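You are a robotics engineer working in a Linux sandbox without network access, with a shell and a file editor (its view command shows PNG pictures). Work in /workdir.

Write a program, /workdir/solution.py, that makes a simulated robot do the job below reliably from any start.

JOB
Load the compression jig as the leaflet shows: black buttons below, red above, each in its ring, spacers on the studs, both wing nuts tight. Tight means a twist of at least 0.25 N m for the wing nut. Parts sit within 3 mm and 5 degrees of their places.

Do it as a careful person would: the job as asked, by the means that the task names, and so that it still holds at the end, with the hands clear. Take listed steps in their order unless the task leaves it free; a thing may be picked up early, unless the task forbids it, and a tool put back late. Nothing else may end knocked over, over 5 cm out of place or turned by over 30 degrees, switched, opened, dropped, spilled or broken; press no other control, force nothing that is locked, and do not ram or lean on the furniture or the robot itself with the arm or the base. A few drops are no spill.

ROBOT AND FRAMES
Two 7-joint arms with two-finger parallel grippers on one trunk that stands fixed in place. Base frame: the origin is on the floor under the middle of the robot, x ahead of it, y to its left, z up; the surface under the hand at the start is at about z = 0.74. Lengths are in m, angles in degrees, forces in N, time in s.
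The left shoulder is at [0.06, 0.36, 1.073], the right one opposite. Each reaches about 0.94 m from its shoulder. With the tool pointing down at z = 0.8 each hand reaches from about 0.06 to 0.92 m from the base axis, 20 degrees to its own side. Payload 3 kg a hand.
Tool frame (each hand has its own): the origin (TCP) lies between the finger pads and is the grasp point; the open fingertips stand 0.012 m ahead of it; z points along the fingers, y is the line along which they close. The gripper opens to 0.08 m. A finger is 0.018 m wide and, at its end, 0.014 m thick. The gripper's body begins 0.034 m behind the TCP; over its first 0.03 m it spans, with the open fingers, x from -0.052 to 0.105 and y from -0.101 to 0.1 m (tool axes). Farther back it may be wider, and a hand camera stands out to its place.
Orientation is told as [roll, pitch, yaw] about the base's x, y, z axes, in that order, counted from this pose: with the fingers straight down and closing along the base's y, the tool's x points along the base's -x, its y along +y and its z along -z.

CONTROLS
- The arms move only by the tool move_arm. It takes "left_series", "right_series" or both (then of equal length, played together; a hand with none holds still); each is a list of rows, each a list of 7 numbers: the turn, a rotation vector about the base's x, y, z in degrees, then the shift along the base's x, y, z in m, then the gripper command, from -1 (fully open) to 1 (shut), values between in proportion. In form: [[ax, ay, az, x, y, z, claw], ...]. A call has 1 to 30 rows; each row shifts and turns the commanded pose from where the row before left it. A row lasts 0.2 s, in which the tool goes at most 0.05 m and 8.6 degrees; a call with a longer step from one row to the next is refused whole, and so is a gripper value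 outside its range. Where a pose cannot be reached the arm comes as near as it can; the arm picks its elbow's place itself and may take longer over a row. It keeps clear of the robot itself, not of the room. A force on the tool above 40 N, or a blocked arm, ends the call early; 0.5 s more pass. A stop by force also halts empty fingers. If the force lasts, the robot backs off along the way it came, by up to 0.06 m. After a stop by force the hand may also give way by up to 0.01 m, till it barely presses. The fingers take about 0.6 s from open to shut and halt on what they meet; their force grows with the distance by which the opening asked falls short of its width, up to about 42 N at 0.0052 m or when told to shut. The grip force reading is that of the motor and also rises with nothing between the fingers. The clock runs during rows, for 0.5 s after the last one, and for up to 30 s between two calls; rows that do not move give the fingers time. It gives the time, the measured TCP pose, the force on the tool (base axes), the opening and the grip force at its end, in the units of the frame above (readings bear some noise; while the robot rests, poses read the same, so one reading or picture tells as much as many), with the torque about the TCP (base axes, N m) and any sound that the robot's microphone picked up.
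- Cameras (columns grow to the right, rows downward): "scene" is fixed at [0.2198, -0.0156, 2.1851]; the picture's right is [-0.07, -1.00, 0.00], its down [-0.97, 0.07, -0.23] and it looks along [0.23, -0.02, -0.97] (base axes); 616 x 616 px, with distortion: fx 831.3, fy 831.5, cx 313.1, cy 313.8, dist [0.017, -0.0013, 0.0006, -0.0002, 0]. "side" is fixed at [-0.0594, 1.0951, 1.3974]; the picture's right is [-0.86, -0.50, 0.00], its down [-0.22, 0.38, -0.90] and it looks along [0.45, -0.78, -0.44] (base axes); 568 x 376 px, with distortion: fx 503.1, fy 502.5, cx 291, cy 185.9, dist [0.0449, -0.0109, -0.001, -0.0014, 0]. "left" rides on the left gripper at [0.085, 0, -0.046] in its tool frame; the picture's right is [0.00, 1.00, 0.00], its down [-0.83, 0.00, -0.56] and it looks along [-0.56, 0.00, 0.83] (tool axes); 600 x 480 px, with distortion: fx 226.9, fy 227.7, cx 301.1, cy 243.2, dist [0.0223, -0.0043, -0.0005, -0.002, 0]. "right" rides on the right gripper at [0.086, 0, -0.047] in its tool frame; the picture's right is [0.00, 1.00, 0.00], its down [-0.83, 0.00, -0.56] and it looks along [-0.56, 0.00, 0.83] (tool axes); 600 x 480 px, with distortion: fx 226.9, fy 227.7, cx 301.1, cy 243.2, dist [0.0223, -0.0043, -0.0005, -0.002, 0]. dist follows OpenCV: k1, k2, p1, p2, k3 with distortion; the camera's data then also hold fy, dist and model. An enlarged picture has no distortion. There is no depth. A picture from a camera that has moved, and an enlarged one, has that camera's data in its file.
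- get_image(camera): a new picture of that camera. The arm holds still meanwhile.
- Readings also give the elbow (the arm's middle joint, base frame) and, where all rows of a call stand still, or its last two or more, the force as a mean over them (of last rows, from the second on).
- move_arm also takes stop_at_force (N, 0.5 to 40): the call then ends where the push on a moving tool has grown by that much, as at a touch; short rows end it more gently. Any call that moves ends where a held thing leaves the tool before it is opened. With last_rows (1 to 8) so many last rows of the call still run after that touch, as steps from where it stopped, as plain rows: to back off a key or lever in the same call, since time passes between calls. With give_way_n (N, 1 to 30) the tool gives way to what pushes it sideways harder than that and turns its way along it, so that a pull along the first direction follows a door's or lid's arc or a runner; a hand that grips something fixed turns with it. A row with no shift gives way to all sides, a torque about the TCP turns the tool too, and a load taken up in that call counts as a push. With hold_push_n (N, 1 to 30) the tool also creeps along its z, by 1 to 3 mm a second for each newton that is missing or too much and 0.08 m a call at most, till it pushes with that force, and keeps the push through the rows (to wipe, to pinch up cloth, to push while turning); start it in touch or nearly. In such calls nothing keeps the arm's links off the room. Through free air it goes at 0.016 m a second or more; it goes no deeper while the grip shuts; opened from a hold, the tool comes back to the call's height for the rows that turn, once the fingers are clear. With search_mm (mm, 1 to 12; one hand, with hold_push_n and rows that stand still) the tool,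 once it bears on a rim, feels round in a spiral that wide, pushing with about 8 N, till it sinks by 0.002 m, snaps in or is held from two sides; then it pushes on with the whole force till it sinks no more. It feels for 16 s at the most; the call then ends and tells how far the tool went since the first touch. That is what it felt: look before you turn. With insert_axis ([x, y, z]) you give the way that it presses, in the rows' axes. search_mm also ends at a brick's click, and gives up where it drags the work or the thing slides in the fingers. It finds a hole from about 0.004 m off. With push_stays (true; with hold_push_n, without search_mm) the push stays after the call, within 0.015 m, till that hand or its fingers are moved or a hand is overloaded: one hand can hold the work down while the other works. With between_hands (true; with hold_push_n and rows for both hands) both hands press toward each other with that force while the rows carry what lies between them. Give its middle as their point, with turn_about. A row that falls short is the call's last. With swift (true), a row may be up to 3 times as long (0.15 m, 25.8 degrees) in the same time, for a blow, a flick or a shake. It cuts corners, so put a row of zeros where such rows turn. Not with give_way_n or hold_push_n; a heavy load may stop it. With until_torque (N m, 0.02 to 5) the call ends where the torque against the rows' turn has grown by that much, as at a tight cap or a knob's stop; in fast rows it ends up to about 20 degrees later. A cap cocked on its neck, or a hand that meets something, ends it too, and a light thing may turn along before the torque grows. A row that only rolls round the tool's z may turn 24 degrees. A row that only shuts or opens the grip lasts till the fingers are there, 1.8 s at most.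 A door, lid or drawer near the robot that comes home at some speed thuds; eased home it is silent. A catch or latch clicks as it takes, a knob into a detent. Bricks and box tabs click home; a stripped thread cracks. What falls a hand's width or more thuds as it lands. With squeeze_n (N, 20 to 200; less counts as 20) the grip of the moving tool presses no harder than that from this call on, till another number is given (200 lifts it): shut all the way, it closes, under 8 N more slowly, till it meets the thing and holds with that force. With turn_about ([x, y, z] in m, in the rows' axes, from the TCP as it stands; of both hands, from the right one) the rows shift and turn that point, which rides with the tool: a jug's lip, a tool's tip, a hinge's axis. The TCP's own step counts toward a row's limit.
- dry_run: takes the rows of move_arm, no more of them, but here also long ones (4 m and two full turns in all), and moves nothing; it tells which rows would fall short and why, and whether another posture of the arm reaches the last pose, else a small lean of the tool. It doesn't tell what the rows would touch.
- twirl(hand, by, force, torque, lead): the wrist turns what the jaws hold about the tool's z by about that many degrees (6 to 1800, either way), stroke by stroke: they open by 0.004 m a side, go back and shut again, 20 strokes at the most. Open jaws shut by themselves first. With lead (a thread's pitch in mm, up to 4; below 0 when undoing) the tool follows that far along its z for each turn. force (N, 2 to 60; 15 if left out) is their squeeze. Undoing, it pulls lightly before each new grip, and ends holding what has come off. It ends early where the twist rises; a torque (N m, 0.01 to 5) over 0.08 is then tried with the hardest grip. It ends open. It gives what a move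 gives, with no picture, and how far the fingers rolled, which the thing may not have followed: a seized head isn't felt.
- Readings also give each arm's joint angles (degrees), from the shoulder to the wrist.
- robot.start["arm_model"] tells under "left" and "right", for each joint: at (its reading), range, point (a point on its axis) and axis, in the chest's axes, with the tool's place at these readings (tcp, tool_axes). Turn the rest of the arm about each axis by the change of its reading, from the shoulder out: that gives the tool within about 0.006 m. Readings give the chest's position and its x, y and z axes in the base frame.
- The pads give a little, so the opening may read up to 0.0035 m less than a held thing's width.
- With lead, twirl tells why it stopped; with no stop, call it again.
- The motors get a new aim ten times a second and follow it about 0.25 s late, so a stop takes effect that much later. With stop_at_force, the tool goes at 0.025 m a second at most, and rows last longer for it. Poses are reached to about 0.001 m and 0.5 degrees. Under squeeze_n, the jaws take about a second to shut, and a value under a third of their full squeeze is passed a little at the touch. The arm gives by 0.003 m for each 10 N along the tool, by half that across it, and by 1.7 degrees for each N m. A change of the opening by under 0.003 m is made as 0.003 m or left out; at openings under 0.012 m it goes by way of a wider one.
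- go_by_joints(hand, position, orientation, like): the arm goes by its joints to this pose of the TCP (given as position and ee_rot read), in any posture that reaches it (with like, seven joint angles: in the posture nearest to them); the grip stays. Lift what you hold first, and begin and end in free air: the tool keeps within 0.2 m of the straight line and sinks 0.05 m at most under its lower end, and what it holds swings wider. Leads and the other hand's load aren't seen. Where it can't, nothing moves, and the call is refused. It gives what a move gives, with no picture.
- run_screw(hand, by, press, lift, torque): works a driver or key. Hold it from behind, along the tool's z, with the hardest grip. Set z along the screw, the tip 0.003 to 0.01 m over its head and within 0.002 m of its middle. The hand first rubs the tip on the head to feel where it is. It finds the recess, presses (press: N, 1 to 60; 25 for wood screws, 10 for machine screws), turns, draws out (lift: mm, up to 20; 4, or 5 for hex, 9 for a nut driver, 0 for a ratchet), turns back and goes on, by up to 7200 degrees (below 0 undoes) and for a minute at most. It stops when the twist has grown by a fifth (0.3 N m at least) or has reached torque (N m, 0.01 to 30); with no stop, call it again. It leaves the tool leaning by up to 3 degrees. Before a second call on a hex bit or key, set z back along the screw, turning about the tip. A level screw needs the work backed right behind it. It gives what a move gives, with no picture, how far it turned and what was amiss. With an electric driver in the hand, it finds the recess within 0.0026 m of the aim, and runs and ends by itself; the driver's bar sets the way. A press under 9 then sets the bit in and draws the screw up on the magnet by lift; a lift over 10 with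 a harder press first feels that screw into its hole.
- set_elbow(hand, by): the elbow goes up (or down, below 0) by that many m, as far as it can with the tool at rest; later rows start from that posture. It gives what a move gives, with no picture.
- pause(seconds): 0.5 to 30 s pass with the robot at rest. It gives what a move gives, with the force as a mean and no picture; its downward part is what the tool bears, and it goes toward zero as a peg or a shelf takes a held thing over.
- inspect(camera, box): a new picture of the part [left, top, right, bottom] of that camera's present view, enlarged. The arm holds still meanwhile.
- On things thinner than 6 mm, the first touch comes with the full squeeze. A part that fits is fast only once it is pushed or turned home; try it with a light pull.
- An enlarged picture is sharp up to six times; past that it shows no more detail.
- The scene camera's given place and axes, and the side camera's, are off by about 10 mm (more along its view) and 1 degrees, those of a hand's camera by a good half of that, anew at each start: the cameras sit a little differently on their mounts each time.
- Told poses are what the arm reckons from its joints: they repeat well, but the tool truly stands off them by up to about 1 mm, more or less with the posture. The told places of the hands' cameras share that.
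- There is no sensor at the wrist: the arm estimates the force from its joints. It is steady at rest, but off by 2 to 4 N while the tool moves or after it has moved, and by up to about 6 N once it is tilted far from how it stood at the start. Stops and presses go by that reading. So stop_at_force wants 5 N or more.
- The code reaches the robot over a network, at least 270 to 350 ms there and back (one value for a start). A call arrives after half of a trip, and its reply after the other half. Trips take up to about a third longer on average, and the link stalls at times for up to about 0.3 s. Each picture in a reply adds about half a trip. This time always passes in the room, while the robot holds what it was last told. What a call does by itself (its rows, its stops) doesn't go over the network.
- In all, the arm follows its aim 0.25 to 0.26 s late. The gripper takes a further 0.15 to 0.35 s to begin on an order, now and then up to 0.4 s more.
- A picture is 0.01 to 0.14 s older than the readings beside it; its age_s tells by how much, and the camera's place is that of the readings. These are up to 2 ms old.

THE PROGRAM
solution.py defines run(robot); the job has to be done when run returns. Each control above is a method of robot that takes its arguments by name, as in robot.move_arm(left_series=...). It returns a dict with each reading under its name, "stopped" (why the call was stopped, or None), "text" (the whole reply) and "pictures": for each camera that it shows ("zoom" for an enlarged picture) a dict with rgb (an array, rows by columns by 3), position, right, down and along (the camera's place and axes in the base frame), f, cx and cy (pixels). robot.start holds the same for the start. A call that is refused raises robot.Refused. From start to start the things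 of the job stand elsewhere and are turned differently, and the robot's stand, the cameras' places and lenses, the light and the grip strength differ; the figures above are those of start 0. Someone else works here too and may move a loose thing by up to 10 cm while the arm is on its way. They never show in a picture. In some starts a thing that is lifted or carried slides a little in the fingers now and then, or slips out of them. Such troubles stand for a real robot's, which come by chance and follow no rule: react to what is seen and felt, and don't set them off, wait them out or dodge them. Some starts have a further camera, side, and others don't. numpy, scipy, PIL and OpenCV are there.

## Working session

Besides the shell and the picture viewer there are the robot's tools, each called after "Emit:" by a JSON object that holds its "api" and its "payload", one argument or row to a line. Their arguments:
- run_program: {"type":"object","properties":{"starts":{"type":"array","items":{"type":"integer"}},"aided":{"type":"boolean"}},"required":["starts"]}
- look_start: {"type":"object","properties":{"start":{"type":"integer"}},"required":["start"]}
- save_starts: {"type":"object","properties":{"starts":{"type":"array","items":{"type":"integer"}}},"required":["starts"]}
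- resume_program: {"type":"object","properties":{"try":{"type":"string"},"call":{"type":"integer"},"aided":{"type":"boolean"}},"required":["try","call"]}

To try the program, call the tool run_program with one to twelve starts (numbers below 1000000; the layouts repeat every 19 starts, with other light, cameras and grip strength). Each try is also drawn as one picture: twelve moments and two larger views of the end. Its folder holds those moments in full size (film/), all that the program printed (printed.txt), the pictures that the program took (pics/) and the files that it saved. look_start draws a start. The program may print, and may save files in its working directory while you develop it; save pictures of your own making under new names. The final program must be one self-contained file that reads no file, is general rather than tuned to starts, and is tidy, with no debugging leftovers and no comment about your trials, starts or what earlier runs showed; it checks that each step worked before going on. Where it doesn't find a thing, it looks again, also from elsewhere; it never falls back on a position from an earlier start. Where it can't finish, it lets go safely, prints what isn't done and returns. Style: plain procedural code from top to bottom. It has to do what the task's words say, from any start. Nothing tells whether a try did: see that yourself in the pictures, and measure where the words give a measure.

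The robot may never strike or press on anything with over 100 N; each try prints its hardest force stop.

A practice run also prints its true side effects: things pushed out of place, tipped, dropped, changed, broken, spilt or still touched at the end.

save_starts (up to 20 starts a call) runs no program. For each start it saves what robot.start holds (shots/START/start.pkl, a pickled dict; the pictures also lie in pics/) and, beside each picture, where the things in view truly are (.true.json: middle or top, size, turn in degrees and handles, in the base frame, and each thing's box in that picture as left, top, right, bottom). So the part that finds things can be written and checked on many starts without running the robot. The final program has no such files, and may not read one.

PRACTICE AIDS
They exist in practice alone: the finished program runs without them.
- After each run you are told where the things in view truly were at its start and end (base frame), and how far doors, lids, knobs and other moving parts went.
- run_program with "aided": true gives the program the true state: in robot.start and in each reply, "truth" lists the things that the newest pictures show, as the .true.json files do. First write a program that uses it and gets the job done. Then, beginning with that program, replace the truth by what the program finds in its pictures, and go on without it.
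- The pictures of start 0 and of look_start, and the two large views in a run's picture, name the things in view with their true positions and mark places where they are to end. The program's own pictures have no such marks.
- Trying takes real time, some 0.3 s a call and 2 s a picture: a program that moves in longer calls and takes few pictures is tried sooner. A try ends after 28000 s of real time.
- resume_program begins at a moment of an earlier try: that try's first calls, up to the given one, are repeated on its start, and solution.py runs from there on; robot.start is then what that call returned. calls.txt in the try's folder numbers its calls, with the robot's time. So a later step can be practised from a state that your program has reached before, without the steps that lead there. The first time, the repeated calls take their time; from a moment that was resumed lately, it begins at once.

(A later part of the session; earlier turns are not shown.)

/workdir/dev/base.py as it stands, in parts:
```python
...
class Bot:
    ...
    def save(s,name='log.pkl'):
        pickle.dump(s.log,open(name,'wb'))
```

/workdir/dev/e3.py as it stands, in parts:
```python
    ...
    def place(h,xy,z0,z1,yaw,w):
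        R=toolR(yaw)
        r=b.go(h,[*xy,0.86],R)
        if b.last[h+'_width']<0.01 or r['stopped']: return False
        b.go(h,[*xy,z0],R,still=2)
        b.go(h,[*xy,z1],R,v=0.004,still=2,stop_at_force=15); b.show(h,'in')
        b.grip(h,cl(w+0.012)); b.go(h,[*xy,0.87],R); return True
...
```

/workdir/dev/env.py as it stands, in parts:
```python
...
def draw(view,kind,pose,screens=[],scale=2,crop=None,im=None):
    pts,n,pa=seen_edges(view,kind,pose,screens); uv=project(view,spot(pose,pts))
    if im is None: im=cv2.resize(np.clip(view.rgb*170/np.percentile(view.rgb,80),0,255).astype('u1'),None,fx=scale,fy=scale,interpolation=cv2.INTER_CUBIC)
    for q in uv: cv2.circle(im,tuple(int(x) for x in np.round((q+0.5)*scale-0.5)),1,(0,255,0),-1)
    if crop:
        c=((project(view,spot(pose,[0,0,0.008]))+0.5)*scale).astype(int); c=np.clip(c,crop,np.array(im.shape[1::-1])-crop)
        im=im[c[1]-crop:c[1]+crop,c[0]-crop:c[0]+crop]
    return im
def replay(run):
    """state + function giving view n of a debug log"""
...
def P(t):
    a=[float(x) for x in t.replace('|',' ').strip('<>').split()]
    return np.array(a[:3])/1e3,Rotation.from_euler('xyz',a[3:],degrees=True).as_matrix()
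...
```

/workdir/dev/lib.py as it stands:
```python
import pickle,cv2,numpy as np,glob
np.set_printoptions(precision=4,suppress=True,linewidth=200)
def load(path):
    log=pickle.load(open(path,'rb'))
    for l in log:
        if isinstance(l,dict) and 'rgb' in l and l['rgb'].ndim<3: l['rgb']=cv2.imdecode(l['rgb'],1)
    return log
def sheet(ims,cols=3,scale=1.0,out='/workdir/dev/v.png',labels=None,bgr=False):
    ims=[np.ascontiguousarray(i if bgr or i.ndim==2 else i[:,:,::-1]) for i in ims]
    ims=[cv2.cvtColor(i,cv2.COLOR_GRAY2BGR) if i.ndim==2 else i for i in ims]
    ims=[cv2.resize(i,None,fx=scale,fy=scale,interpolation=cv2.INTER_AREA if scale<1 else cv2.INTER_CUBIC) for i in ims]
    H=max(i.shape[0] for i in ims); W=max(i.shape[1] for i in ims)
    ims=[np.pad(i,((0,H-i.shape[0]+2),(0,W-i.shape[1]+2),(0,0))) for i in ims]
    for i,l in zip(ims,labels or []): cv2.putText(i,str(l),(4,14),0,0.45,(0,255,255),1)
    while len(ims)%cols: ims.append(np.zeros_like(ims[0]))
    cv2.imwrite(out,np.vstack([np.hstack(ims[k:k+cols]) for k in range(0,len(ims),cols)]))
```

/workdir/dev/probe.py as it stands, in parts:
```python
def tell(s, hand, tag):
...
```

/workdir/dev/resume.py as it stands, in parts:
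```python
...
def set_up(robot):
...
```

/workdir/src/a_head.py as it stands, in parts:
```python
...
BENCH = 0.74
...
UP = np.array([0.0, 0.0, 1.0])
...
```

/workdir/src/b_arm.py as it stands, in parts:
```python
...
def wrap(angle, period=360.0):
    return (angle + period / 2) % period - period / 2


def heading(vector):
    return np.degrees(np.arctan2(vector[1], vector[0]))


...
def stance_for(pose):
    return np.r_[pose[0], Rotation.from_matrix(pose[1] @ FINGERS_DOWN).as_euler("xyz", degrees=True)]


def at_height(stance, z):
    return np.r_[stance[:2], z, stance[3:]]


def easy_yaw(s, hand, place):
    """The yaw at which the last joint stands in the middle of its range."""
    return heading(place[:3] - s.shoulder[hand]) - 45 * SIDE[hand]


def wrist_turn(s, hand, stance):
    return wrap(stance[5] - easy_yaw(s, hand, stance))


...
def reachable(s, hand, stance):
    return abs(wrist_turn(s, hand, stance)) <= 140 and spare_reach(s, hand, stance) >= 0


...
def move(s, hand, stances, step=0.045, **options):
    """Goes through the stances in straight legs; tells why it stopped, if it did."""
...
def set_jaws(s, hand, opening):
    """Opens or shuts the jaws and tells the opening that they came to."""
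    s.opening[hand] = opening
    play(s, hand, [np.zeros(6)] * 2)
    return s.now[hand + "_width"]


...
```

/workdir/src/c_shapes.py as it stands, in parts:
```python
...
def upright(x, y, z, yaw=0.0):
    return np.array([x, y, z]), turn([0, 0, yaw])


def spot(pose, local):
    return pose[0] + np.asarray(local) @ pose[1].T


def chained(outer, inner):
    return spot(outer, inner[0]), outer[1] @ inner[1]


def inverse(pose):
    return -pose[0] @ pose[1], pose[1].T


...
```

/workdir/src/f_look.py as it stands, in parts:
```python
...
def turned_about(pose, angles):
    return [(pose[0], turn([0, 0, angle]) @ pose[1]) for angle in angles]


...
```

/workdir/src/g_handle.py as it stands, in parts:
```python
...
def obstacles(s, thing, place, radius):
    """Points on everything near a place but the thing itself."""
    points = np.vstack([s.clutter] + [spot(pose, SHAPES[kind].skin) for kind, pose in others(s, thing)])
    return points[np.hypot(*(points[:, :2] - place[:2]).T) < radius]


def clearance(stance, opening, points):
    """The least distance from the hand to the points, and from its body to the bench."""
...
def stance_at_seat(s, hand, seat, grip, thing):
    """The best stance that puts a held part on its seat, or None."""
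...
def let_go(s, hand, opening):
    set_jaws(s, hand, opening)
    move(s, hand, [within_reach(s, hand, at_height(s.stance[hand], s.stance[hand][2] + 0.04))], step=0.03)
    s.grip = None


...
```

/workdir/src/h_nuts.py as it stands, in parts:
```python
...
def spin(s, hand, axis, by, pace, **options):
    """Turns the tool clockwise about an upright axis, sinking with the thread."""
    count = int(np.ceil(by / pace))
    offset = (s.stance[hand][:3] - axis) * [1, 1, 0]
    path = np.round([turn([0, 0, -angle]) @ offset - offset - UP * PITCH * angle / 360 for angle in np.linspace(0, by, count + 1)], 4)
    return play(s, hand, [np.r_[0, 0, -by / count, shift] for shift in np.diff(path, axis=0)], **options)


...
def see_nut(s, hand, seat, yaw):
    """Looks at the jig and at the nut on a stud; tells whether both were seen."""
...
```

```bash
cd /workdir && cat dev/debug.py dev/probe.py dev/exp1.py dev/resume.py dev/nuttruth.py dev/build.py dev/env.py
```

```text
# ======== dev-only logging wrapper
import re, pickle, time, traceback, functools
_L = open('log.txt', 'w'); _V = []; stance_of = reading; _D = SimpleNamespace(depth=0, calls=0, truth=None, s=None)
def _f(x):
    if isinstance(x, tuple) and len(x) == 2 and isinstance(x[1], np.ndarray) and x[1].shape == (3, 3):
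        e = Rotation.from_matrix(x[1]).as_euler('xyz', degrees=True)
        return '<%.1f %.1f %.1f|%.1f %.1f %.1f>' % (*(x[0] * 1e3), *e)
    if isinstance(x, np.ndarray) and x.shape == (6,): return '[%.1f %.1f %.1f|%.1f %.1f %.1f]' % (*(x[:3] * 1e3), *x[3:])
    if isinstance(x, np.ndarray): return str(np.round(x, 4).tolist()) if x.size < 5 else '#'
    if isinstance(x, (float, np.floating)): return '%.3g' % x
    if isinstance(x, SimpleNamespace):
        d = vars(x)
        if 'robot' in d: return ''
        if 'rgb' in d: return 'v%d' % d.get('n', -1)
        if 'place' in d: return 'seat(%s %.0f %s)' % (x.kind, x.place[0] * 1e3, _f(x.filled))
        if 'hold' in d: return 'grip(%s %s hold %s)' % (x.hand, _f(x.stance), _f(x.hold))
        if 'pose' in d: return '%s%s' % (x.kind, _f(x.pose))
    if isinstance(x, (list, tuple)): return '(' + ' '.join(_f(y) for y in x) + ')' if len(x) < 5 else '(%s ..%d)' % (_f(x[0]), len(x))
    if isinstance(x, dict): return ' '.join('%s=%s' % (k, _f(v)) for k, v in x.items())
    return re.sub(r'stopped in row (\d+) \(\w+ hand\): ([^;]{0,45}).*', r'STOP\1 \2', str(x))
def _log(t): _L.write('  ' * _D.depth + t + '\n'); _L.flush()
def _wrap(name, pre):
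    fn = globals()[name]
    def w(*a, **k):
        head = name + ' ' + ' '.join(_f(x) for x in (a[:2] if name in ('fit', 'colour_agrees') else a)) + ' ' + _f(k)
        if pre: _log('%s @%d' % (head, _D.calls)); _D.depth += 1
        try: r = fn(*a, **k)
        finally: _D.depth -= pre
        s = _D.s; extra = ''
        if name in ('move', 'spin', 'set_jaws') or (name == 'play' and 'search_mm' in k):
            h = a[1]; extra = ' at %s w%.1f F%s M%s' % (_f(stance_of(s, h)), s.now[h + '_width'] * 1e3, s.now[h + '_ft_force'], s.now[h + '_moment'][2])
            if name == 'move':
                off = a[2][-1] - stance_of(s, h); head = 'move %s %s %s' % (h[0], _f(a[2][-1]), _f(k))
                extra = ' off %.1f %.1f %.1f|%.1f' % (*(off[:3] * 1e3), np.abs(wrap(off[3:])).max()) + (extra if r or k.get('stop_at_force') else '')
                drift = wrap(SIDE[h] * wrist_turn(s, h, stance_of(s, h)) - 45 - s.now[h + '_joint angles'][6])
                if abs(drift) > 30: extra += ' DRIFT %.0f %s' % (drift, s.now[h + '_joint angles'])
                if np.linalg.norm(off[:3]) > 0.006 and not r: extra += ' SHORT ' + s.now['text'][:300].replace('\n', ' ')
            if name == 'play': head = 'search'
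        elif name == 'play': return r
        if name == 'fit' and _D.truth:
            c = spot(r[0], [0, 0, HEIGHT.get(a[1], 0.073) / 2]); nm = {'jig': 'com', 'black': 'rub', 'red': 'rub', 'nut': 'win'}.get(a[1], a[1][:3])
            ts = [t for t in _D.truth if t['name'].startswith(nm)]
            if ts:
                t = min(ts, key=lambda t: np.linalg.norm(c - t['centre'])); extra = ' vs truth %s tilt %s yaw %s' % (np.round((c - t['centre']) * 1e3, 1), t.get('tilt'), t.get('yaw'))
        if name == 'take_stock': extra = ' jig %s loose %s' % (_f(s.jig), ' '.join('%s(%.0f %.0f)' % (t.kind, *(t.pose[0][:2] * 1e3)) for t in s.loose))
        if name == 'calibrate': extra = ' mount ' + _f(s.mount_error[a[1]])
        if name == 'seen_hold': head = name
        if name == 'check_seat': extra = ' ' + _f(a[2])
        _log(('' if pre else head) + '-> ' + (name + ' ' if pre else '') + _f(r) + extra)
        return r
    globals()[name] = w
_order, _as_view, _set_up, _run = order, as_view, set_up, run
def order(s, name, **k):
    _D.calls += 1
    r = _order(s, name, **k)
    if r.get('truth') and name in ('get_image', 'inspect'): _D.truth = r['truth']
    if r.get('sound') or 'thud' in r.get('text', '') or 'crack' in r.get('text', ''): _log('SOUND ' + str(r.get('sound') or r['text'][-200:]))
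    return r
def as_view(s, hand, picture):
    v = _as_view(s, hand, picture); v.n = len(_V)
    _V.append(dict(picture, rgb=cv2.imencode('.jpg', picture['rgb'], [cv2.IMWRITE_JPEG_QUALITY, 97, cv2.IMWRITE_JPEG_SAMPLING_FACTOR, cv2.IMWRITE_JPEG_SAMPLING_FACTOR_444])[1], hand=hand, truth=_D.truth, mount=s.mount_error[hand], call=_D.calls,
                   jig=s.jig, filled=[x.filled for x in s.seats], loose=[(t.kind, t.pose) for t in s.loose], read={k: x for k, x in s.now.items() if k not in ('pictures', 'text', 'truth', 'arm_model')}))
    return v
def set_up(robot):
    _D.s = _set_up(robot); return _D.s
for _n in 'fit move spin play set_jaws take_stock best_grip stance_at_bare_place colour_agrees seen_hold'.split():
    if _n in globals(): _wrap(_n, 0)
for _n in 'calibrate survey examine check_stack check_seat pick_up follow_slide put_down carry_to_seat lower_onto_seat bring see_nut stroke run_nut_down tighten search_jig find_lost'.split():
    if _n in globals(): _wrap(_n, 1)
def run(robot):
    t0 = time.time()
    try: _run(robot)
    except Exception:
        _log(traceback.format_exc()); print(traceback.format_exc()[-300:])
    _L.write('STACK ' + ' '.join(_f(x) for x in _D.s.seats) + '\n'); _log('END sim %.0f s, real %.0f s, %d calls' % (_D.s.now['clock'], time.time() - t0, _D.calls))
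    pickle.dump(_V, open('log.pkl', 'wb'))


def tell(s, hand, tag):
    r = order(s, "get_image", camera=hand)
    T = r.get("truth") or []
    J = [t for t in T if t["name"] == "compression jig"]
    if not J: return _log("TELL none")
    jp = upright(*J[0]["centre"][:2], BENCH, J[0]["yaw"]); N, B, lag = [], [], None
    for t in T:
        q = (np.array(t["centre"]) - jp[0]) @ jp[1] * 1e3
        if t["name"] == "wing nut" and q[2] > 40:
            N.append((q[0], "%+4.0f z%.0f/%.0f" % (t["yaw"] - J[0]["yaw"], q[2], t["foot_top_z"][0] * 1e3 - 740)))
            if apart(t["centre"], s.stance[hand]) < 0.02: lag = wrap(t["yaw"] - s.now[hand + "_ee_rot"][2], 180)
        if t["name"] == "rubber button" and q[2] > 15: B.append((q[2] // 15 * 100 + q[0], "%+.0f%+.0f" % (q[0] - 35 * round(q[0] / 35), q[1])))
    _log("TELL %-6s lag%5.1f w%.1f F%.0f,%.0f,%.0f Mz%5.2f jig%.0f %s B %s" % (tag, lag or 0, s.now[hand + "_width"] * 1e3, *s.now[hand + "_ft_force"], s.now[hand + "_moment"][2],
         J[0]["yaw"], " | ".join(x for _, x in sorted(N)), " ".join(x for _, x in sorted(B))))
    return lag


def probe(s, hand, seat, steps, by, offset=0):
    see_nut(s, hand, seat, easy_yaw(s, hand, s.jig[0]) + 45)
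    axis = spot(s.jig, np.r_[seat.place[:2], max(seat.filled[0][2], seat.place[2] + 0.001)])
    easy = easy_yaw(s, hand, axis)
    wrist = wrap(heading(seat.filled[1][:, 0]) + heading(s.jig[1][:, 0]) + offset - easy - 20, 180) + 20
    stance = np.r_[axis + 0.0145 * UP, 0, 0, easy + wrist]
    s.opening[hand] = 0.032
    move(s, hand, [at_height(stance, BENCH + 0.105)]); move(s, hand, [stance], stop_at_force=10)
    set_jaws(s, hand, 0.0)
    for k in range(steps):
        play(s, hand, [np.r_[0, 0, -by / 3, 0, 0, 0]] * 3 + [np.zeros(6)] * 3)
        hard = abs(tell(s, hand, "step%d" % k) or 0) > 28
        if hard: break
    set_jaws(s, hand, 0.032)
    if hard: tell(s, hand, "opened")
    let_go(s, hand, 0.032)
    return hard


def big(s, hand, seat, by):
    see_nut(s, hand, seat, easy_yaw(s, hand, s.jig[0]) + 45)
    axis = spot(s.jig, np.r_[seat.place[:2], max(seat.filled[0][2], seat.place[2] + 0.001)])
    easy, sign = easy_yaw(s, hand, axis), np.sign(by)
    wrist = wrap(heading(seat.filled[1][:, 0]) + heading(s.jig[1][:, 0]) - 22.5 * sign - easy - 45 * sign, 180) + 45 * sign
    stance = np.r_[axis + 0.0145 * UP, 0, 0, easy + wrist]
    s.opening[hand] = 0.032
    move(s, hand, [at_height(stance, BENCH + 0.105)]); move(s, hand, [stance], stop_at_force=10)
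    set_jaws(s, hand, 0.0)
    play(s, hand, [np.r_[0, 0, -by / 10, 0, 0, 0]] * 10 + [np.zeros(6)] * 2); tell(s, hand, "big")
    let_go(s, hand, 0.032)


def run(robot):
    s = set_up(robot)
    hand = s.hand
    one, two = s.seats[-2:]
    for k in range(3): big(s, hand, two, 150)
    big(s, hand, one, 119)
    hard = 0
    for k in range(8):
        for seat in (one, two):
            _log("TELL ----")
            hard = hard + 1 if probe(s, hand, seat, 3, 12, -22.5) else 0
        if hard >= 4: break
    big(s, hand, one, -180); big(s, hand, one, -180)
    probe(s, hand, two, 6, 6, -22.5)


_fresh_set_up, _saved = set_up, {'mount': {'right': [0.004513698516939014, -0.0005788957298846768, 0.01179415159447884, -0.10136149646868707, -0.17764178689500057, -0.5043378183779487], 'left': [0.0049435034726684245, 0.00011026328875055938, -0.007671713665122493, -0.2639052078470965, 0.12004554161777367, 0.07964832180965606]}, 'jig': ([0.6434731247075108, 0.036195958123844, 0.74], [[-0.9992322282755304, -0.03917848868343882, 0.0], [0.03917848868343882, -0.9992322282755304, 0.0], [0.0, 0.0, 1.0]]), 'filled': [([-0.06613039969763579, 0.0001910328457193633, 0.017998226035271125], [[0.9999999936240124, 1.038372791720373e-07, 0.0001129245935949354], [-1.315713241839429e-07, 0.9999999698408172, 0.0002455979376920844], [-0.00011292456468700036, -0.00024559795098379335, 0.9999999634648437]]), ([0.06657224776956416, 0.0001319315857751316, 0.018016610681077072], [[0.9999999970844131, 4.6183689627502755e-07, 7.63607241651225e-05], [-4.564064769265594e-07, 0.9999999974711993, -7.111534852887731e-05], [-7.63607568157133e-05, 7.111531347000522e-05, 0.9999999945558232]]), ([-0.0009892600625220904, -0.00042529428007845316, 0.018013525835704258], [[0.9999999470654338, 7.731145937822448e-08, 0.0003253753570147134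], [-1.4242253909786807e-07, 0.9999999799778536, 0.00020011064858406824], [-0.00032537533502915414, -0.0002001106843320824, 0.9999999270432997]]), ([-0.03500683766658241, 0.0007955759405649659, 0.018026032871617303], [[0.9999999657056268, 4.92475094030634e-07, 0.00026189406720830005], [-4.835047680935717e-07, 0.9999999994132902, -3.425179627527512e-05], [-0.0002618940839228007, 3.4251668473601005e-05, 0.9999999651191551]]), ([0.03389096893996191, 0.0005497757893157609, 0.018002265255771865], [[0.9999999961961997, -4.302050804271045e-08, -8.722154692540862e-05], [6.732137306361744e-08, 0.9999999611880033, 0.00027861081682827504], [8.722153155418733e-05, -0.0002786108216403694, 0.9999999573842061]]), ([8.312164721824278e-05, -1.3403483372802227e-05, 0.030450061163611708], [[0.9999869735063626, -0.0050050037639304, 0.0010013765066859061], [0.005005256509591212, 0.9999874423619012, -0.0002500515470581257], [-0.0010001124228279324, 0.0002550604360418803, 0.999999467359516]]), ([-0.06648700483897718, 0.0008202340931285773, 0.03850401812957116], [[0.999999989794861, 9.338170231756443e-08, 0.0001428645109886994], [-1.2301212640022312e-07, 0.9999999784921397, 0.00020740227665530308], [-0.00014286448854841186, -0.00020740229211280143, 0.999999968287013]]), ([0.0669566012504198, 0.00047313122968555, 0.038524094250025454], [[0.9999999926942508, 4.227874582753882e-07, 0.00012087728991192146], [-4.2656495627175343e-07, 0.999999999511607, 3.1250659971540004e-05], [-0.00012087727664049879, -3.125071130524642e-05, 0.9999999922060385]]), ([-0.00107900253082438, 0.0008254612218890345, 0.03850171441029848], [[0.9999999990434356, -2.5211481531040337e-07, 4.373859432308454e-05], [2.412664672142907e-07, 0.9999999692413405, 0.00024802673103846494], [-4.373865550895752e-05, -0.00024802672024855544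, 0.9999999682848375]]), ([-0.034174973366528416, 0.0009327491060860463, 0.038503278919745476], [[0.9999999696823194, -8.251148458927763e-09, 0.0002462424819565318], [-2.540560775761335e-08, 0.9999999906591035, 0.00013668135206725327], [-0.00024624248078418447, -0.00013668135417933166, 0.9999999603414234]]), ([0.0348504884273807, 0.0010700873146955378, 0.03851439554885561], [[0.9999999999236454, 2.684028163461597e-07, -1.2354629304260995e-05], [-2.687058043920778e-07, 0.9999999996992441, -2.4524257273938618e-05], [1.2354622718165552e-05, 2.4524260591826696e-05, 0.999999999622962]]), ([0.0013495661470817044, 0.00043104649657737387, 0.05094605231380578], [[0.9999989196899273, 0.0013723061646264433, -0.0005266827972747645], [-0.0013726507142887596, 0.999998843804344, -0.0006543852013661078], [0.0005257841714805271, 0.000655107445945066, 0.9999996471925573]]), ([-0.06655942739788923, 3.0093357847475743e-05, 0.059424447746472264], [[0.4433596664040937, -0.8963436633609682, -0.0004933139882984402], [0.8963437934149074, 0.4433595343895363, 0.0003567526712296942], [-0.00010105753608399354, -0.0006003486769212273, 0.9999998146844036]]), ([0.06651534745802046, -0.0001824544246474269, 0.059482287356402375], [[-0.9742358186654593, 0.22553138105855355, -0.00040716957692855856], [-0.2255284286286275, -0.9742296854942702, -0.003667121764793026], [-0.0012237277249975958, -0.003480813059798975, 0.9999931931922827]])], 'loose': [], 'hand': 'left', 'arm': {'left': {'point': [[0.06, 0.36, 0.0], [0.06, 0.36, 0.0], [0.0119, 0.3666, 0.3122], [0.0913, 0.3479, 0.3249], [0.4224, 0.2738, 0.1271], [0.4224, 0.2738, 0.1271], [0.5083, 0.255, 0.0201]]}, 'right': {'point': [[0.06, -0.36, 0.0], [0.06, -0.36, 0.0], [-0.0098, -0.3762, 0.3078], [0.0657, -0.3485, 0.3263], [0.424, -0.2224, 0.2265], [0.424, -0.2224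, 0.2265], [0.5071, -0.1937, 0.1195]]}}}
def set_up(robot):
    start = dict(robot.start, arm_model=_saved['arm'])
    start['chest position'] = [0, 0, 1.0731]
    start['pictures'] = {h: robot.get_image(camera=h)['pictures'][h] for h in HANDS}
    s = _fresh_set_up(SimpleNamespace(start=start)); s.robot = robot
    pose = lambda p: p and (np.array(p[0]), np.array(p[1]))
    s.mount_error = {h: np.array(m) for h, m in _saved['mount'].items()}
    s.jig, s.hand = pose(_saved['jig']), _saved['hand']
    for seat, f in zip(s.seats, _saved['filled']): seat.filled = pose(f)
    s.loose = [SimpleNamespace(kind=k, pose=pose(p), tries=0) for k, p in _saved['loose']]
    s.opening = {h: max(start[h + '_width'], 0.03) for h in HANDS}
    s.clutter, s.bare = np.zeros((0, 3)), np.zeros(GRID.shape[:2])
    return s
exec(open('/workdir/dev/env.py').read())
L=pickle.load(open(f'/workdir/runs/{sys.argv[1]}/log.pkl','rb'))
for n,l in enumerate(L):
    if not l['truth'] or not int(sys.argv[2])<=n<int(sys.argv[3]): continue
    J=[t for t in l['truth'] if t['name']=='compression jig']
    if not J: continue
    jp=upright(*J[0]['centre'][:2],BENCH,J[0]['yaw']); row=[];b=[]
    for t in l['truth']:
        q=(np.array(t['centre'])-jp[0])@jp[1]*1e3
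        if t['name']=='wing nut': row.append((q[0],'x%+.0f z%.0f/%.0f yaw%+5.0f'%(q[0],q[2],t['foot_top_z'][0]*1e3-740,t['yaw']-J[0]['yaw'])))
        if t['name']=='rubber button': b.append((q[2]//15*100+q[0],'%+.0f,%+.0f'%(q[0]-35*round(q[0]/35),q[1])))
    print(n,l['call'],'t%.0f'%l['read']['clock'],'jig',J[0]['yaw'],' | '.join(x for _,x in sorted(row)),' '.join(x for _,x in sorted(b)))
import sys,glob
t=''.join(open(f).read() for f in sorted(glob.glob('/workdir/src/[a-y]_*.py')))
for a in sys.argv[1:]: t+=open('/workdir/dev/%s.py'%('debug' if a=='dev' else a)).read()
compile(t,'solution.py','exec'); open('/workdir/solution.py','w').write(t); print(t.count('\n'),'lines')
import sys,glob; sys.path.insert(0,'/workdir/dev')
from lib import *
for f in sorted(glob.glob('/workdir/src/[a-y]_*.py')): exec(compile(open(f).read(),f,'exec'))
stance_of=reading
KIND={'compression jig':'jig','spacer ring':'spacer','rubber button':'black','middle plate':'middle','top plate':'top','wing nut':'nut'}
def state(start):
    st=pickle.load(open(f'/workdir/shots/{start%19}/start.pkl','rb'))
    s=SimpleNamespace(now=st,told_mount={},mount_error={h:np.zeros(6) for h in HANDS},shoulder={h:np.array([0.06,0.36*SIDE[h],1.073]) for h in HANDS})
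    for h in HANDS:
        p,R=tool_pose(stance_of(s,h)); c=st['pictures'][h]; A=np.array([c['right'],c['down'],c['along']]).T; U,_,V=np.linalg.svd(A)
        s.told_mount[h]=((c['position']-p)@R,R.T@U@V)
    return s
def view_of(s,l):
    s.now=l['read']; return as_view(s,l['hand'],l)
def true_pose(t):
    return upright(t['centre'][0],t['centre'][1],t['foot_top_z'][0],t['yaw'])
def draw(view,kind,pose,screens=[],scale=2,crop=None,im=None):
    pts,n,pa=seen_edges(view,kind,pose,screens); uv=project(view,spot(pose,pts))
    if im is None: im=cv2.resize(np.clip(view.rgb*170/np.percentile(view.rgb,80),0,255).astype('u1'),None,fx=scale,fy=scale,interpolation=cv2.INTER_CUBIC)
    for q in uv: cv2.circle(im,tuple(int(x) for x in np.round((q+0.5)*scale-0.5)),1,(0,255,0),-1)
    if crop:
        c=((project(view,spot(pose,[0,0,0.008]))+0.5)*scale).astype(int); c=np.clip(c,crop,np.array(im.shape[1::-1])-crop)
        im=im[c[1]-crop:c[1]+crop,c[0]-crop:c[0]+crop]
    return im
def replay(run):
    """state + function giving view n of a debug log"""
    st=int(run.split('start')[-1])%19
    s=set_up(SimpleNamespace(start=pickle.load(open(f'/workdir/shots/{st}/start.pkl','rb'))))
    L=load(f'/workdir/runs/{run}/log.pkl')
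    for l in L[:2]:
        s.now=l['read']; s.told_mount[l['hand']]=chained(inverse(tool_pose(stance_of(s,l['hand']))),told_camera(l)); s.lens[l['hand']]=as_view(s,l['hand'],l)
    last={l['hand']:l['mount'] for l in L}
    def view(n,final=True):
        l=L[n]; s.now=l['read']; s.stance={h:reading(s,h) for h in HANDS}; s.mount_error[l['hand']]=last[l['hand']] if final else l['mount']; s.jig=l['jig']
        for x,f in zip(s.seats,l['filled']): x.filled=f
        s.loose=[SimpleNamespace(kind=k,pose=p,tries=0) for k,p in l['loose']]
        return as_view(s,l['hand'],l)
    return s,L,view
def P(t):
    a=[float(x) for x in t.replace('|',' ').strip('<>').split()]
    return np.array(a[:3])/1e3,Rotation.from_euler('xyz',a[3:],degrees=True).as_matrix()
def draw_hand(v,s,im,scale):
    tool=tool_pose(stance_of(s,v.hand))
    for lo,hi in hand_boxes(s.now[v.hand+'_width'])[5:]:
        C=np.array(list(product(*zip(lo,hi)))); uv=project(v,spot(tool,C))*scale
        for i in range(8):
            for j in range(i):
                if (C[i]!=C[j]).sum()==1: cv2.line(im,tuple(uv[i].astype(int).tolist()),tuple(uv[j].astype(int).tolist()),(255,0,255),1)
    return im
```

```bash
cd /workdir && cat dev/helix.py | head -20 && cat > dev/exp1.py <<'EOF'


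def quick(s, hand, seat, by, pace, torque):
    see_nut(s, hand, seat, easy_yaw(s, hand, s.jig[0]) + 45)
    axis = spot(s.jig, np.r_[seat.place[:2], max(seat.filled[0][2], seat.place[2] + 0.001)])
    easy = easy_yaw(s, hand, axis)
    wrist = wrap(heading(seat.filled[1][:, 0]) + heading(s.jig[1][:, 0]) - 22.5 - easy - 45, 180) + 45
    stance = np.r_[axis + 0.0145 * UP, 0, 0, easy + wrist]
    s.opening[hand] = 0.032
    move(s, hand, [at_height(stance, BENCH + 0.105)]); move(s, hand, [stance], stop_at_force=10)
    set_jaws(s, hand, 0.0)
    m0 = s.now[hand + "_moment"][2]
    stopped = spin(s, hand, axis, by, pace, until_torque=torque)
    m1, w1, turned = s.now[hand + "_moment"][2], s.now[hand + "_width"], wrist - wrist_turn(s, hand, s.stance[hand])
    set_jaws(s, hand, 0.032)
    m2 = s.now[hand + "_moment"][2]
    tell(s, hand, "x%+.0f turned %.0f %s M %.2f %.2f %.2f w%.1f" % (seat.place[0] * 1e3, turned, bool(stopped), m0, m1, m2, w1 * 1e3))
    let_go(s, hand, 0.032)


def run(robot):
    s = set_up(robot)
    hand = s.hand
    one, two = s.seats[-2:]
    move(s, hand, [at_height(s.stance[hand], BENCH + 0.125)])
    tell(s, hand, "start")
    quick(s, hand, one, 90, 10, 0.85)
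    for seat in (two, one, two, one, two, one):
        quick(s, hand, seat, 120, 10, 0.85)
EOF
python3 dev/build.py resume probe exp1 dev; sed -n 540,552p runs/023_start1/calls.txt | cut -c1-150
```

```text
exec(open('/workdir/dev/env.py').read())
for run in sys.argv[1:]:
  L=pickle.load(open(f'/workdir/runs/{run}/log.pkl','rb')); S={}
  for n,l in enumerate(L):
    J=[t for t in l['truth'] or [] if t['name']=='compression jig']
    if not J: continue
    jp=upright(*J[0]['centre'][:2],BENCH,J[0]['yaw'])
    for t in l['truth']:
        q=(np.array(t['centre'])-jp[0])@jp[1]*1e3
        if t['name']=='wing nut' and abs(abs(q[0])-66.5)<3 and abs(q[1])<3 and 50<q[2]<79: S.setdefault(int(np.sign(q[0])),[]).append((t['yaw']-J[0]['yaw'],q[2],t['foot_top_z'][0]*1e3-740))
  for k,v in S.items():
    v=np.array(v); a=np.r_[0,np.cumsum((-np.diff(v[:,0])+40)%360-40)]; d=a/360*1.25
    lo=max((v[:,1]-10.5-0.5+d).max(),(v[:,2]-0.5+d).max()); hi=min((v[:,1]-10.5+0.5+d).min(),(v[:,2]+0.5+d).min())
    print(run,'stud',k,'first yaw %4.0f z %.2f..%.2f  turned %.0f  last yaw %4.0f z %.2f'%(wrap(v[0,0]),lo,hi,a[-1],wrap(v[-1,0]),(lo+hi)/2-d[-1]))
1446 lines
540 1129.9 s inspect
541 1133.2 s move_arm
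542 1135.4 s move_arm
543 1137.2 s move_arm
544 1140.5 s move_arm
545 1140.8 s get_image
546 1142.8 s move_arm
547 1144.2 s move_arm
548 1146.6 s move_arm
549 1147.0 s inspect
550 1149.8 s move_arm
551 1152.0 s move_arm
552 1153.7 s move_arm
```

Emit:
{"api": "resume_program", "payload": {
  "try": "023_start1",
  "call": 547,
  "aided": true
}}

```text
start 1: the program ran to its end; ended at 1278 s after 74 calls; force stops 0; side effects: none; picture: runs/024_start1/film.png
truly, at the start (base frame, m): compression jig middle [0.642, 0.038, 0.776], turned -1.0 degrees; spacer ring middle [0.768, 0.348, 0.745], turned 55.0 degrees; spacer ring middle [0.685, 0.293, 0.745], turned -141.0 degrees; rubber button middle [0.735, -0.187, 0.746], turned 22.0 degrees; rubber button middle [0.712, -0.131, 0.746], turned 56.0 degrees; rubber button middle [0.724, -0.464, 0.746], turned -52.0 degrees; middle plate middle [0.768, 0.211, 0.758], turned -106.0 degrees; spacer ring middle [0.878, 0.436, 0.745], turned 120.0 degrees; spacer ring middle [0.612, 0.355, 0.745], turned -124.0 degrees; rubber button middle [0.64, -0.278, 0.746], turned -111.0 degrees; rubber button middle [0.768, -0.097, 0.746], turned -54.0 degrees; rubber button middle [0.859, 0.055, 0.746], turned -73.0 degrees; top plate middle [0.844, 0.189, 0.758], turned -106.0 degrees; wing nut middle [0.84, -0.333, 0.75], turned 64.0 degrees; wing nut middle [0.834, -0.106, 0.75], turned -15.0 degrees; plate rest middle [0.806, 0.2, 0.747], turned -106.0 degrees
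truly, at the end (base frame, m): compression jig middle [0.646, 0.039, 0.776], turned -9.0 degrees; spacer ring middle [0.712, 0.029, 0.783], turned 27.0 degrees; spacer ring middle [0.712, 0.029, 0.763], turned -151.0 degrees; rubber button middle [0.681, 0.033, 0.764], turned -112.0 degrees; rubber button middle [0.648, 0.041, 0.764], turned 34.0 degrees; rubber button middle [0.614, 0.046, 0.764], turned -90.0 degrees; middle plate middle [0.647, 0.04, 0.774], turned -9.0 degrees; spacer ring middle [0.58, 0.049, 0.782], turned 50.0 degrees; spacer ring middle [0.58, 0.049, 0.763], turned -133.0 degrees; rubber button middle [0.613, 0.043, 0.784], turned 159.0 degrees; rubber button middle [0.647, 0.037, 0.784], turned -105.0 degrees; rubber button middle [0.68, 0.033, 0.784], turned -154.0 degrees; top plate middle [0.645, 0.038, 0.794], turned -9.0 degrees; wing nut middle [0.58, 0.049, 0.809], turned -133.0 degrees; wing nut middle [0.712, 0.029, 0.809], turned 85.0 degrees; plate rest middle [0.806, 0.2, 0.747], turned -106.0 degrees
```

```bash
cd /workdir && grep TELL runs/024_start1/log.txt | cut -c1-220
```

```text
TELL start  lag 22.3 w32.0 F-0,0,1 Mz 0.18 jig-2 +102 z69/59 |  -56 z69/59 B +1-0 +1+1 +0+0 -0-0 +2+0 +0+0
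TELL x-66 turned 90 False M 0.14 0.15 0.13 w16.0 lag 23.4 w32.0 F-0,2,1 Mz 0.13 jig-2 +102 z69/59 | -146 z69/58 B +1-0 +1+1 +0+0 -0-0 +2+0 +0+0
TELL x+66 turned 120 False M 0.04 0.16 0.07 w16.0 lag 24.8 w32.0 F-2,3,1 Mz 0.07 jig-2  -16 z69/58 | -146 z69/58 B +1-0 +1+1 +0+0 -0+1 +2+0 +0+0
TELL x-66 turned 119 False M 0.15 0.36 0.15 w17.0 lag 34.2 w31.8 F-1,3,2 Mz 0.15 jig-2   -8 z69/58 | +106 z69/58 B +2+1 +2+1 +1+0 +1+1 +2+0 +0-1
TELL x+66 turned 113 True M 0.05 0.30 0.08 w16.6 lag 31.1 w31.5 F-1,2,1 Mz 0.08 jig-3 -106 z69/58 | +106 z69/58 B +2+2 +2+3 +0-0 +1+0 +1-1 +0-0
TELL x-66 turned 18 True M 0.04 0.30 0.12 w16.6 lag 31.6 w31.7 F-2,0,-0 Mz 0.12 jig-5 -105 z69/58 |  +99 z69/58 B +2+1 +2+2 +0-1 +1-1 +1-2 -1-1
TELL x+66 turned 32 True M 0.13 0.17 0.03 w17.0 lag 34.5 w31.8 F-2,1,1 Mz 0.03 jig-6 -124 z69/58 |  +99 z69/58 B +2+2 +2+2 +0-0 +1-1 +1-2 -1-0
TELL x-66 turned 17 True M 0.07 0.26 0.10 w16.6 lag 32.6 w31.7 F-0,1,2 Mz 0.10 jig-9 -124 z69/58 |  +95 z69/58 B +2+2 +2+2 +1-0 +2-1 +1-2 -0-1
```

```bash
cd /workdir && cat > dev/btn.py <<'EOF'
exec(open('/workdir/dev/env.py').read())
L=pickle.load(open(f'/workdir/runs/{sys.argv[1]}/log.pkl','rb')); last=None
for n,l in enumerate(L):
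    J=[t for t in l['truth'] or [] if t['name']=='compression jig']
    if not J or n<int(sys.argv[2]): continue
    jp=upright(*J[0]['centre'][:2],BENCH,J[0]['yaw']); b=[]
    for t in l['truth']:
        q=(np.array(t['centre'])-jp[0])@jp[1]*1e3
        if t['name'] in('rubber button','middle plate','top plate') and abs(q[0])<60 and abs(q[1])<30: b.append((q[2]//10*100+q[0],'%s%+.1f,%+.1f/%.0f'%(t['name'][0].replace('r',''),q[0]-35*round(q[0]/35),q[1],wrap(t['yaw']-J[0]['yaw']))))
    r=' '.join(x for _,x in sorted(b))
    if r!=last: print(n,'t%.0f'%l['read']['clock'],r)
    last=r
EOF
python3 dev/btn.py 024_start1 0; python3 - <<'EOF'
import pickle
L=pickle.load(open('/workdir/runs/024_start1/log.pkl','rb'))
for t in L[-1]['truth']:
    if t['name'] in('wing nut','compression jig'): print(t)
EOF
```

```text
2 t1149 +1.0,-0.2/-82 +1.0,+1.0/42 +0.0,+0.2/-98 m+0.0,+0.0/1 -0.0,-0.2/161 +2.0,+0.1/-99 +0.0,+0.2/-149 t-1.0,-0.0/0
3 t1169 +1.0,-0.2/-82 +1.0,+1.0/42 +0.0,+0.2/-98 m+0.0,+0.0/1 -0.0,-0.2/161 +2.0,+0.1/-99 +0.0,+0.2/-149 t-1.0,-0.0/1
4 t1191 +1.0,-0.2/-82 +1.0,+1.0/42 +0.0,+0.2/-98 m-0.0,+1.0/0 -0.0,+0.8/161 +2.0,+0.1/-99 +0.0,+0.2/-149 t-1.0,-0.0/0
5 t1210 +2.0,+0.8/-82 +1.9,+2.1/42 +1.0,+0.3/-99 m+1.0,+0.0/-1 +1.0,-0.2/162 +2.0,-0.9/-99 +0.0,-0.8/-148 t-1.0,-1.0/0
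6 t1230 +1.8,+2.3/-81 +1.8,+3.1/43 +0.1,-0.2/-101 m+0.9,+1.1/0 +0.9,+0.2/165 +1.1,-0.9/-98 +0.1,-0.2/-147 t-0.9,-1.1/0
7 t1247 +1.8,+1.1/-81 +1.8,+2.2/43 +0.2,-0.9/-101 m+0.0,+0.0/0 +1.0,-1.0/166 +1.2,-1.9/-97 -0.8,-1.0/-146 t-0.9,-1.1/0
8 t1264 +1.7,+1.5/-81 +1.8,+2.2/43 +0.2,-0.3/-102 m+0.9,+1.1/0 +0.9,-0.6/167 +1.2,-1.9/-96 -0.8,-0.4/-145 t-0.9,-1.1/0
{'name': 'compression jig', 'centre': [0.646, 0.037, 0.776], 'size': [0.18, 0.07, 0.073], 'yaw': -6.0, 'tilt': 0, 'foot_top_z': [0.74, 0.813]}
{'name': 'wing nut', 'centre': [0.579, 0.044, 0.809], 'size': [0.042, 0.018, 0.021], 'yaw': -130.0, 'tilt': 0, 'foot_top_z': [0.798, 0.819]}
{'name': 'wing nut', 'centre': [0.712, 0.031, 0.809], 'size': [0.042, 0.018, 0.021], 'yaw': 93.0, 'tilt': 0, 'foot_top_z': [0.798, 0.819]}
```

```bash
cd /workdir && for r in 016_start1 016_start3; do echo $r; grep -E "^ *fit \(v[0-9 v]*\) jig" runs/$r/log.txt | sed -E 's/.*> ([0-9.e-]+)\) vs.*/\1/' | awk '{printf "%.0f ", $1*100}'; echo; echo hold; grep -E "seen_hold" runs/$r/log.txt | sed -E 's/.*> ([0-9.e-]+)\).*/\1/' | awk '{printf "%.0f ", $1*100}'; echo; done; sed -n 150,185p runs/016_start3/log.txt | cut -c1-170
```

```text
016_start1
54 82 48 81 57 85 55 53 78 54 88 52 87 79 85 84 85 90 73 83 88 77 74 82 74 88 80 90 88 79 91 78 74 67 78 72 76 66 84 86 75 73 72 85 87 75 51 61 73 72 60 81 81 84 74 86 76 74 74 73 75 77 83 78 92 72 92 80 91 86 92 93 74 70 74 57 77 72 75 60 74 67 70 53 80 54 79 62 60 68 83 78 56 76 65 74 71 71 57 79 56 72 67 53 68 70 67 67 72 62 81 69 64 69 71 56 75 80 55 66 76 61 80 77 55 81 55 84 76 43 40 
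hold
77 86 76 82 81 74 86 84 80 82 77 77 95 93 80 84 83 83 85 71 79 71 88 79 68 83 75 80 84 79 82 91 91 89 73 86 78 72 82 89 
016_start3
88 62 60 84 31 83 53 62 79 58 82 53 92 59 49 88 80 90 92 85 90 82 85 84 83 76 83 74 84 84 82 77 82 76 82 76 92 76 75 74 80 89 74 84 87 82 71 76 75 72 65 67 66 67 69 69 74 83 81 81 81 75 83 71 71 85 84 82 70 80 84 80 84 91 90 89 84 78 84 77 85 78 90 80 88 72 82 78 89 76 81 78 79 81 71 77 89 76 79 78 88 74 81 77 83 82 80 77 78 81 78 74 74 83 73 78 78 80 78 90 72 75 78 81 77 73 71 80 82 74 81 71 68 74 87 85 82 86 85 75 86 77 82 84 77 74 78 69 82 71 81 74 57 81 71 78 84 80 70 77 85 82 67 78 84 57 54 56 81 68 80 
hold
82 84 80 77 80 79 81 71 81 75 84 66 73 75 93 94 83 87 74 87 84 89 81 72 78 67 81 73 79 65 76 66 73 65 83 66 79 61 77 67 91 93 86 84 91 87 
    fit (v25) spacer -> (<438.0 -21.5 758.0|0.0 -0.0 10.4> 0.757) vs truth [-1.  -0.5 -0.3] tilt 0 yaw 103.0
    colour_agrees v25 spacer -> True
  -> check_seat True seat(spacer -66 <-67.3 -0.4 18.0|0.0 -0.0 -0.0>)
  check_seat  (v25) seat(spacer 66 <66.5 0.0 18.0|0.0 0.0 0.0>)  @64
    fit (v25) spacer -> (<569.2 3.3 758.0|-0.0 -0.0 10.4> 0.816) vs truth [-0.8 -0.7 -0.3] tilt 0 yaw -82.0
    colour_agrees v25 spacer -> True
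  -> check_seat True seat(spacer 66 <66.3 0.4 18.0|-0.0 -0.0 -0.0>)
-> check_stack True
bring  black<484.0 88.0 740.0|0.0 0.0 0.0> seat(black 0 None)  @64
  pick_up  black<484.0 88.0 740.0|0.0 0.0 0.0> seat(black 0 None)  @64
    best_grip  black<484.0 88.0 740.0|0.0 0.0 0.0> seat(black 0 None) (right left) -> grip(left [484.0 88.0 754.0|0.0 0.0 -135.0] hold <0.0 0.0 14.0|-180.0 0.0 -180.0>)
    move l [484.0 88.0 855.0|0.0 0.0 -135.0] -> None off 0.8 0.2 -0.2|0.2
    examine  left black<484.0 88.0 740.0|0.0 0.0 0.0>  @65
      fit (v26) black -> (<484.2 87.1 740.0|-0.0 0.0 -0.0> 0.814) vs truth [-0.8  0.1  0.3] tilt 0 yaw -164.0
      colour_agrees v26 black -> True
    -> examine True
    best_grip  black<484.2 87.1 740.0|-0.0 0.0 -0.0> seat(black 0 None) (right left) -> grip(left [484.2 87.1 754.0|-0.0 0.0 -135.0] hold <-0.0 0.0 14.0|180.0 0.0 180.0>)
    move l [484.2 87.1 779.0|-0.0 0.0 -135.0] -> None off 0.5 0.2 0.0|0.1
    move l [484.2 87.1 754.0|-0.0 0.0 -135.0] stop_at_force=10-> None off 0.5 -0.3 -0.2|0.1 at [483.7 87.4 754.2|0.1 -0.1 -135.0] w41.0 F[-0.1, 0.2, 1.5] M0.01
    set_jaws  left 0 -> 0.0267 at [483.6 87.4 754.1|0.0 -0.1 -135.0] w26.7 F[-0.3, 0.0, 1.5] M0.03
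    fit (v27) black -> (<483.7 87.4 740.0|0.1 -1.2 -135.0> 0.795) vs truth [-0.2 -0.5 -0.7] tilt 0 yaw -165.0
    seen_hold-> (<-0.0 -0.4 14.0|-179.9 1.2 -180.0> 0.795)
  -> pick_up grip(left [484.2 87.1 754.0|-0.0 0.0 -135.0] hold <-0.0 0.0 14.0|180.0 0.0 180.0>)
  carry_to_seat  black<484.2 87.1 740.0|-0.0 0.0 -0.0> seat(black 0 None) grip(left [484.2 87.1 754.0|-0.0 0.0 -135.0] hold <-0.0 0.0 14.0|180.0 0.0 180.0>)  @70
    move l [504.1 -9.0 855.0|0.0 0.0 -124.6] -> None off -0.2 -0.1 -0.1|0.2
    follow_slide  black<484.2 87.1 740.0|-0.0 0.0 -0.0> grip(left [484.2 87.1 754.0|-0.0 0.0 -135.0] hold <-0.0 0.0 14.0|180.0 0.0 180.0>)  @71
      fit (v28) black -> (<504.1 -9.1 841.5|-0.0 4.0 -124.6> 0.787) vs truth [-0.1 -1.4  0.7] tilt 0 yaw -154.0
      seen_hold-> (<-0.0 0.0 13.6|180.0 -4.1 180.0> 0.787)
    -> follow_slide True
    fit (v29) jig -> (<504.2 -9.0 740.1|-0.0 0.0 10.4> 0.836) vs truth [-0.8 -1.   0.6] tilt 0 yaw 10.0
  -> carry_to_seat None
  put_down  black<484.2 87.1 740.0|-0.0 0.0 -0.0> seat(black 0 None) grip(left [484.2 87.1 754.0|-0.0 0.0 -135.0] hold <-0.0 0.4 13.6|179.9 -5.2 -180.0>)  @73
    stance_at_bare_place  grip(left [484.2 87.1 754.0|-0.0 0.0 -135.0] hold <-0.0 0.4 13.6|179.9 -5.2 -180.0>) black<484.2 87.1 740.0|-0.0 0.0 -0.0> seat(black 0 None) ->
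    move l [560.0 -100.0 765.9|0.0 -6.0 -127.6] -> None off 0.0 0.1 -0.0|0.3
    move l [560.0 -100.0 753.9|0.0 -6.0 -127.6] stop_at_force=8-> STOP2 the force on the tool changed by as much as w off 0.2 0.0 -1.5|0.3 at [559.8 -100.0 755.4|0.1 -5.7
    set_jaws  left 0.049 -> 0.0487 at [559.7 -100.0 755.4|0.1 -5.7 -127.5] w48.7 F[0.3, -0.2, 1.3] M0.03
```

```bash
cd /workdir && cat dev/lib.py | head -20 && cat > dev/t7.py <<'EOF'
exec(open('/workdir/dev/env.py').read())
s,L,view=replay('016_start3')
ims=[]
for n,p in ((27,'<483.7 87.4 740.0|0.1 -1.2 -135.0>'),(28,'<504.1 -9.1 841.5|-0.0 4.0 -124.6>')):
    v=view(n); ims.append(draw(v,'black',P(p),scale=2,crop=300)); ims.append(draw(v,'black',(P(p)[0]+5,P(p)[1]),scale=2)[0:600,0:600]*0+cv2.resize(np.clip(v.rgb*170/np.percentile(v.rgb,80),0,255).astype('u1'),(750,600))[:,75:675])
import PIL.Image as I
I.fromarray(np.vstack([np.hstack(ims[:2]),np.hstack(ims[2:])])).resize((900,900)).save('dev/v.png')
EOF
python3 dev/t7.py
```

```text
import pickle,cv2,numpy as np,glob
np.set_printoptions(precision=4,suppress=True,linewidth=200)
def load(path):
    log=pickle.load(open(path,'rb'))
    for l in log:
        if isinstance(l,dict) and 'rgb' in l and l['rgb'].ndim<3: l['rgb']=cv2.imdecode(l['rgb'],1)
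    return log
def sheet(ims,cols=3,scale=1.0,out='/workdir/dev/v.png',labels=None,bgr=False):
    ims=[np.ascontiguousarray(i if bgr or i.ndim==2 else i[:,:,::-1]) for i in ims]
    ims=[cv2.cvtColor(i,cv2.COLOR_GRAY2BGR) if i.ndim==2 else i for i in ims]
    ims=[cv2.resize(i,None,fx=scale,fy=scale,interpolation=cv2.INTER_AREA if scale<1 else cv2.INTER_CUBIC) for i in ims]
    H=max(i.shape[0] for i in ims); W=max(i.shape[1] for i in ims)
    ims=[np.pad(i,((0,H-i.shape[0]+2),(0,W-i.shape[1]+2),(0,0))) for i in ims]
    for i,l in zip(ims,labels or []): cv2.putText(i,str(l),(4,14),0,0.45,(0,255,255),1)
    while len(ims)%cols: ims.append(np.zeros_like(ims[0]))
    cv2.imwrite(out,np.vstack([np.hstack(ims[k:k+cols]) for k in range(0,len(ims),cols)]))
```

View /workdir/dev/v.png

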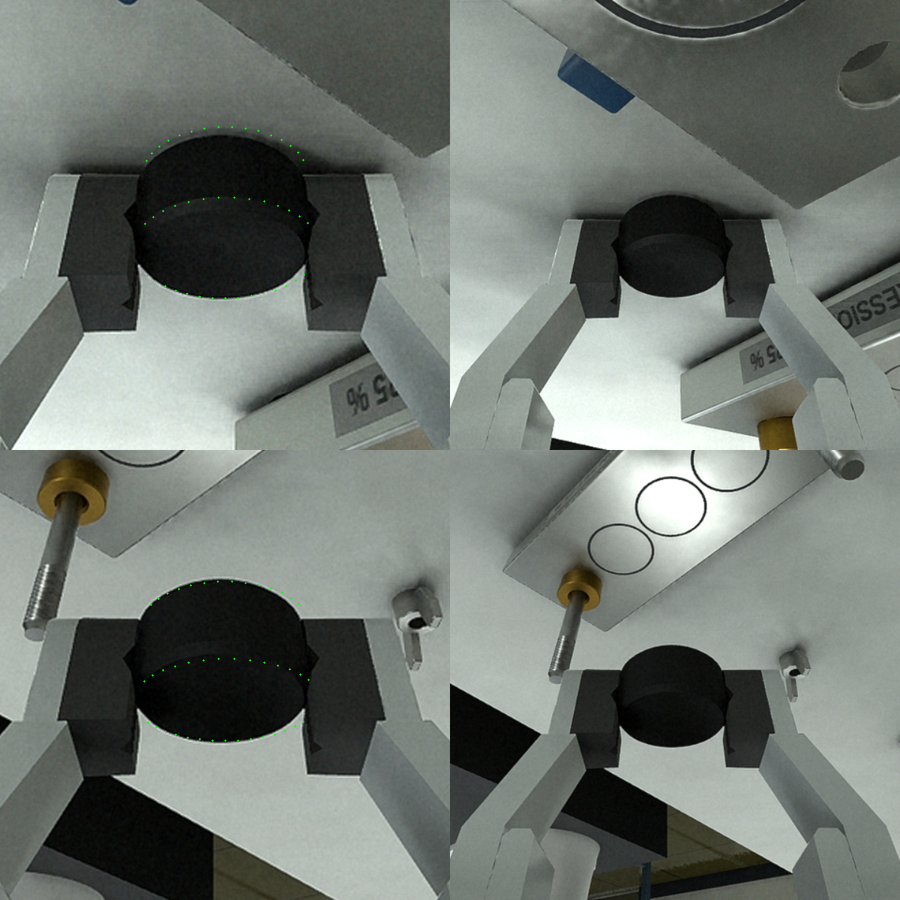

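```bash
cd /workdir && cat > dev/t7.py <<'EOF'
exec(open('/workdir/dev/env.py').read())
s,L,view=replay('016_start3')
v=view(29); s.clutter=np.zeros((0,3))
grip=SimpleNamespace(hand='left',hold=P('<-0.0 0.4 13.6|179.9 -5.2 -180.0>'),width=0.029,by_wings=False)
seat=s.seats[2]; thing=[t for t in s.loose if t.kind=='black'][0]
print(stance_at_seat(s,'left',seat,grip,thing))
goal=chained(s.jig,upright(*seat.place)); pts=obstacles(s,thing,goal[0],0.14)
for pose in turned_about(goal,range(0,360,30)):
    st=stance_for(chained(pose,inverse(grip.hold))); print(st.round(3),reachable(s,'left',st),round(clearance(st,0.038,pts)*1e3,1))
EOF
python3 dev/t7.py
```

```text
None
[ 0.503 -0.01   0.772  0.1   -5.2   10.374] True 0.8
[ 0.503 -0.01   0.772  0.1   -5.2   40.374] True 0.9
[ 0.504 -0.01   0.772  0.1   -5.2   70.374] False 0.9
[  0.505  -0.01    0.772   0.1    -5.2   100.374] False 0.0
[  0.505  -0.01    0.772   0.1    -5.2   130.374] False 0.8
[  0.505  -0.009   0.772   0.1    -5.2   160.374] True 1.0
[   0.505   -0.008    0.772    0.1     -5.2   -169.626] True 0.8
[   0.505   -0.008    0.772    0.1     -5.2   -139.626] True 0.7
[   0.504   -0.008    0.772    0.1     -5.2   -109.626] True 0.8
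[  0.503  -0.008   0.772   0.1    -5.2   -79.626] True 0.0
[  0.503  -0.008   0.772   0.1    -5.2   -49.626] True 0.8
[  0.503  -0.009   0.772   0.1    -5.2   -19.626] True 0.9
```

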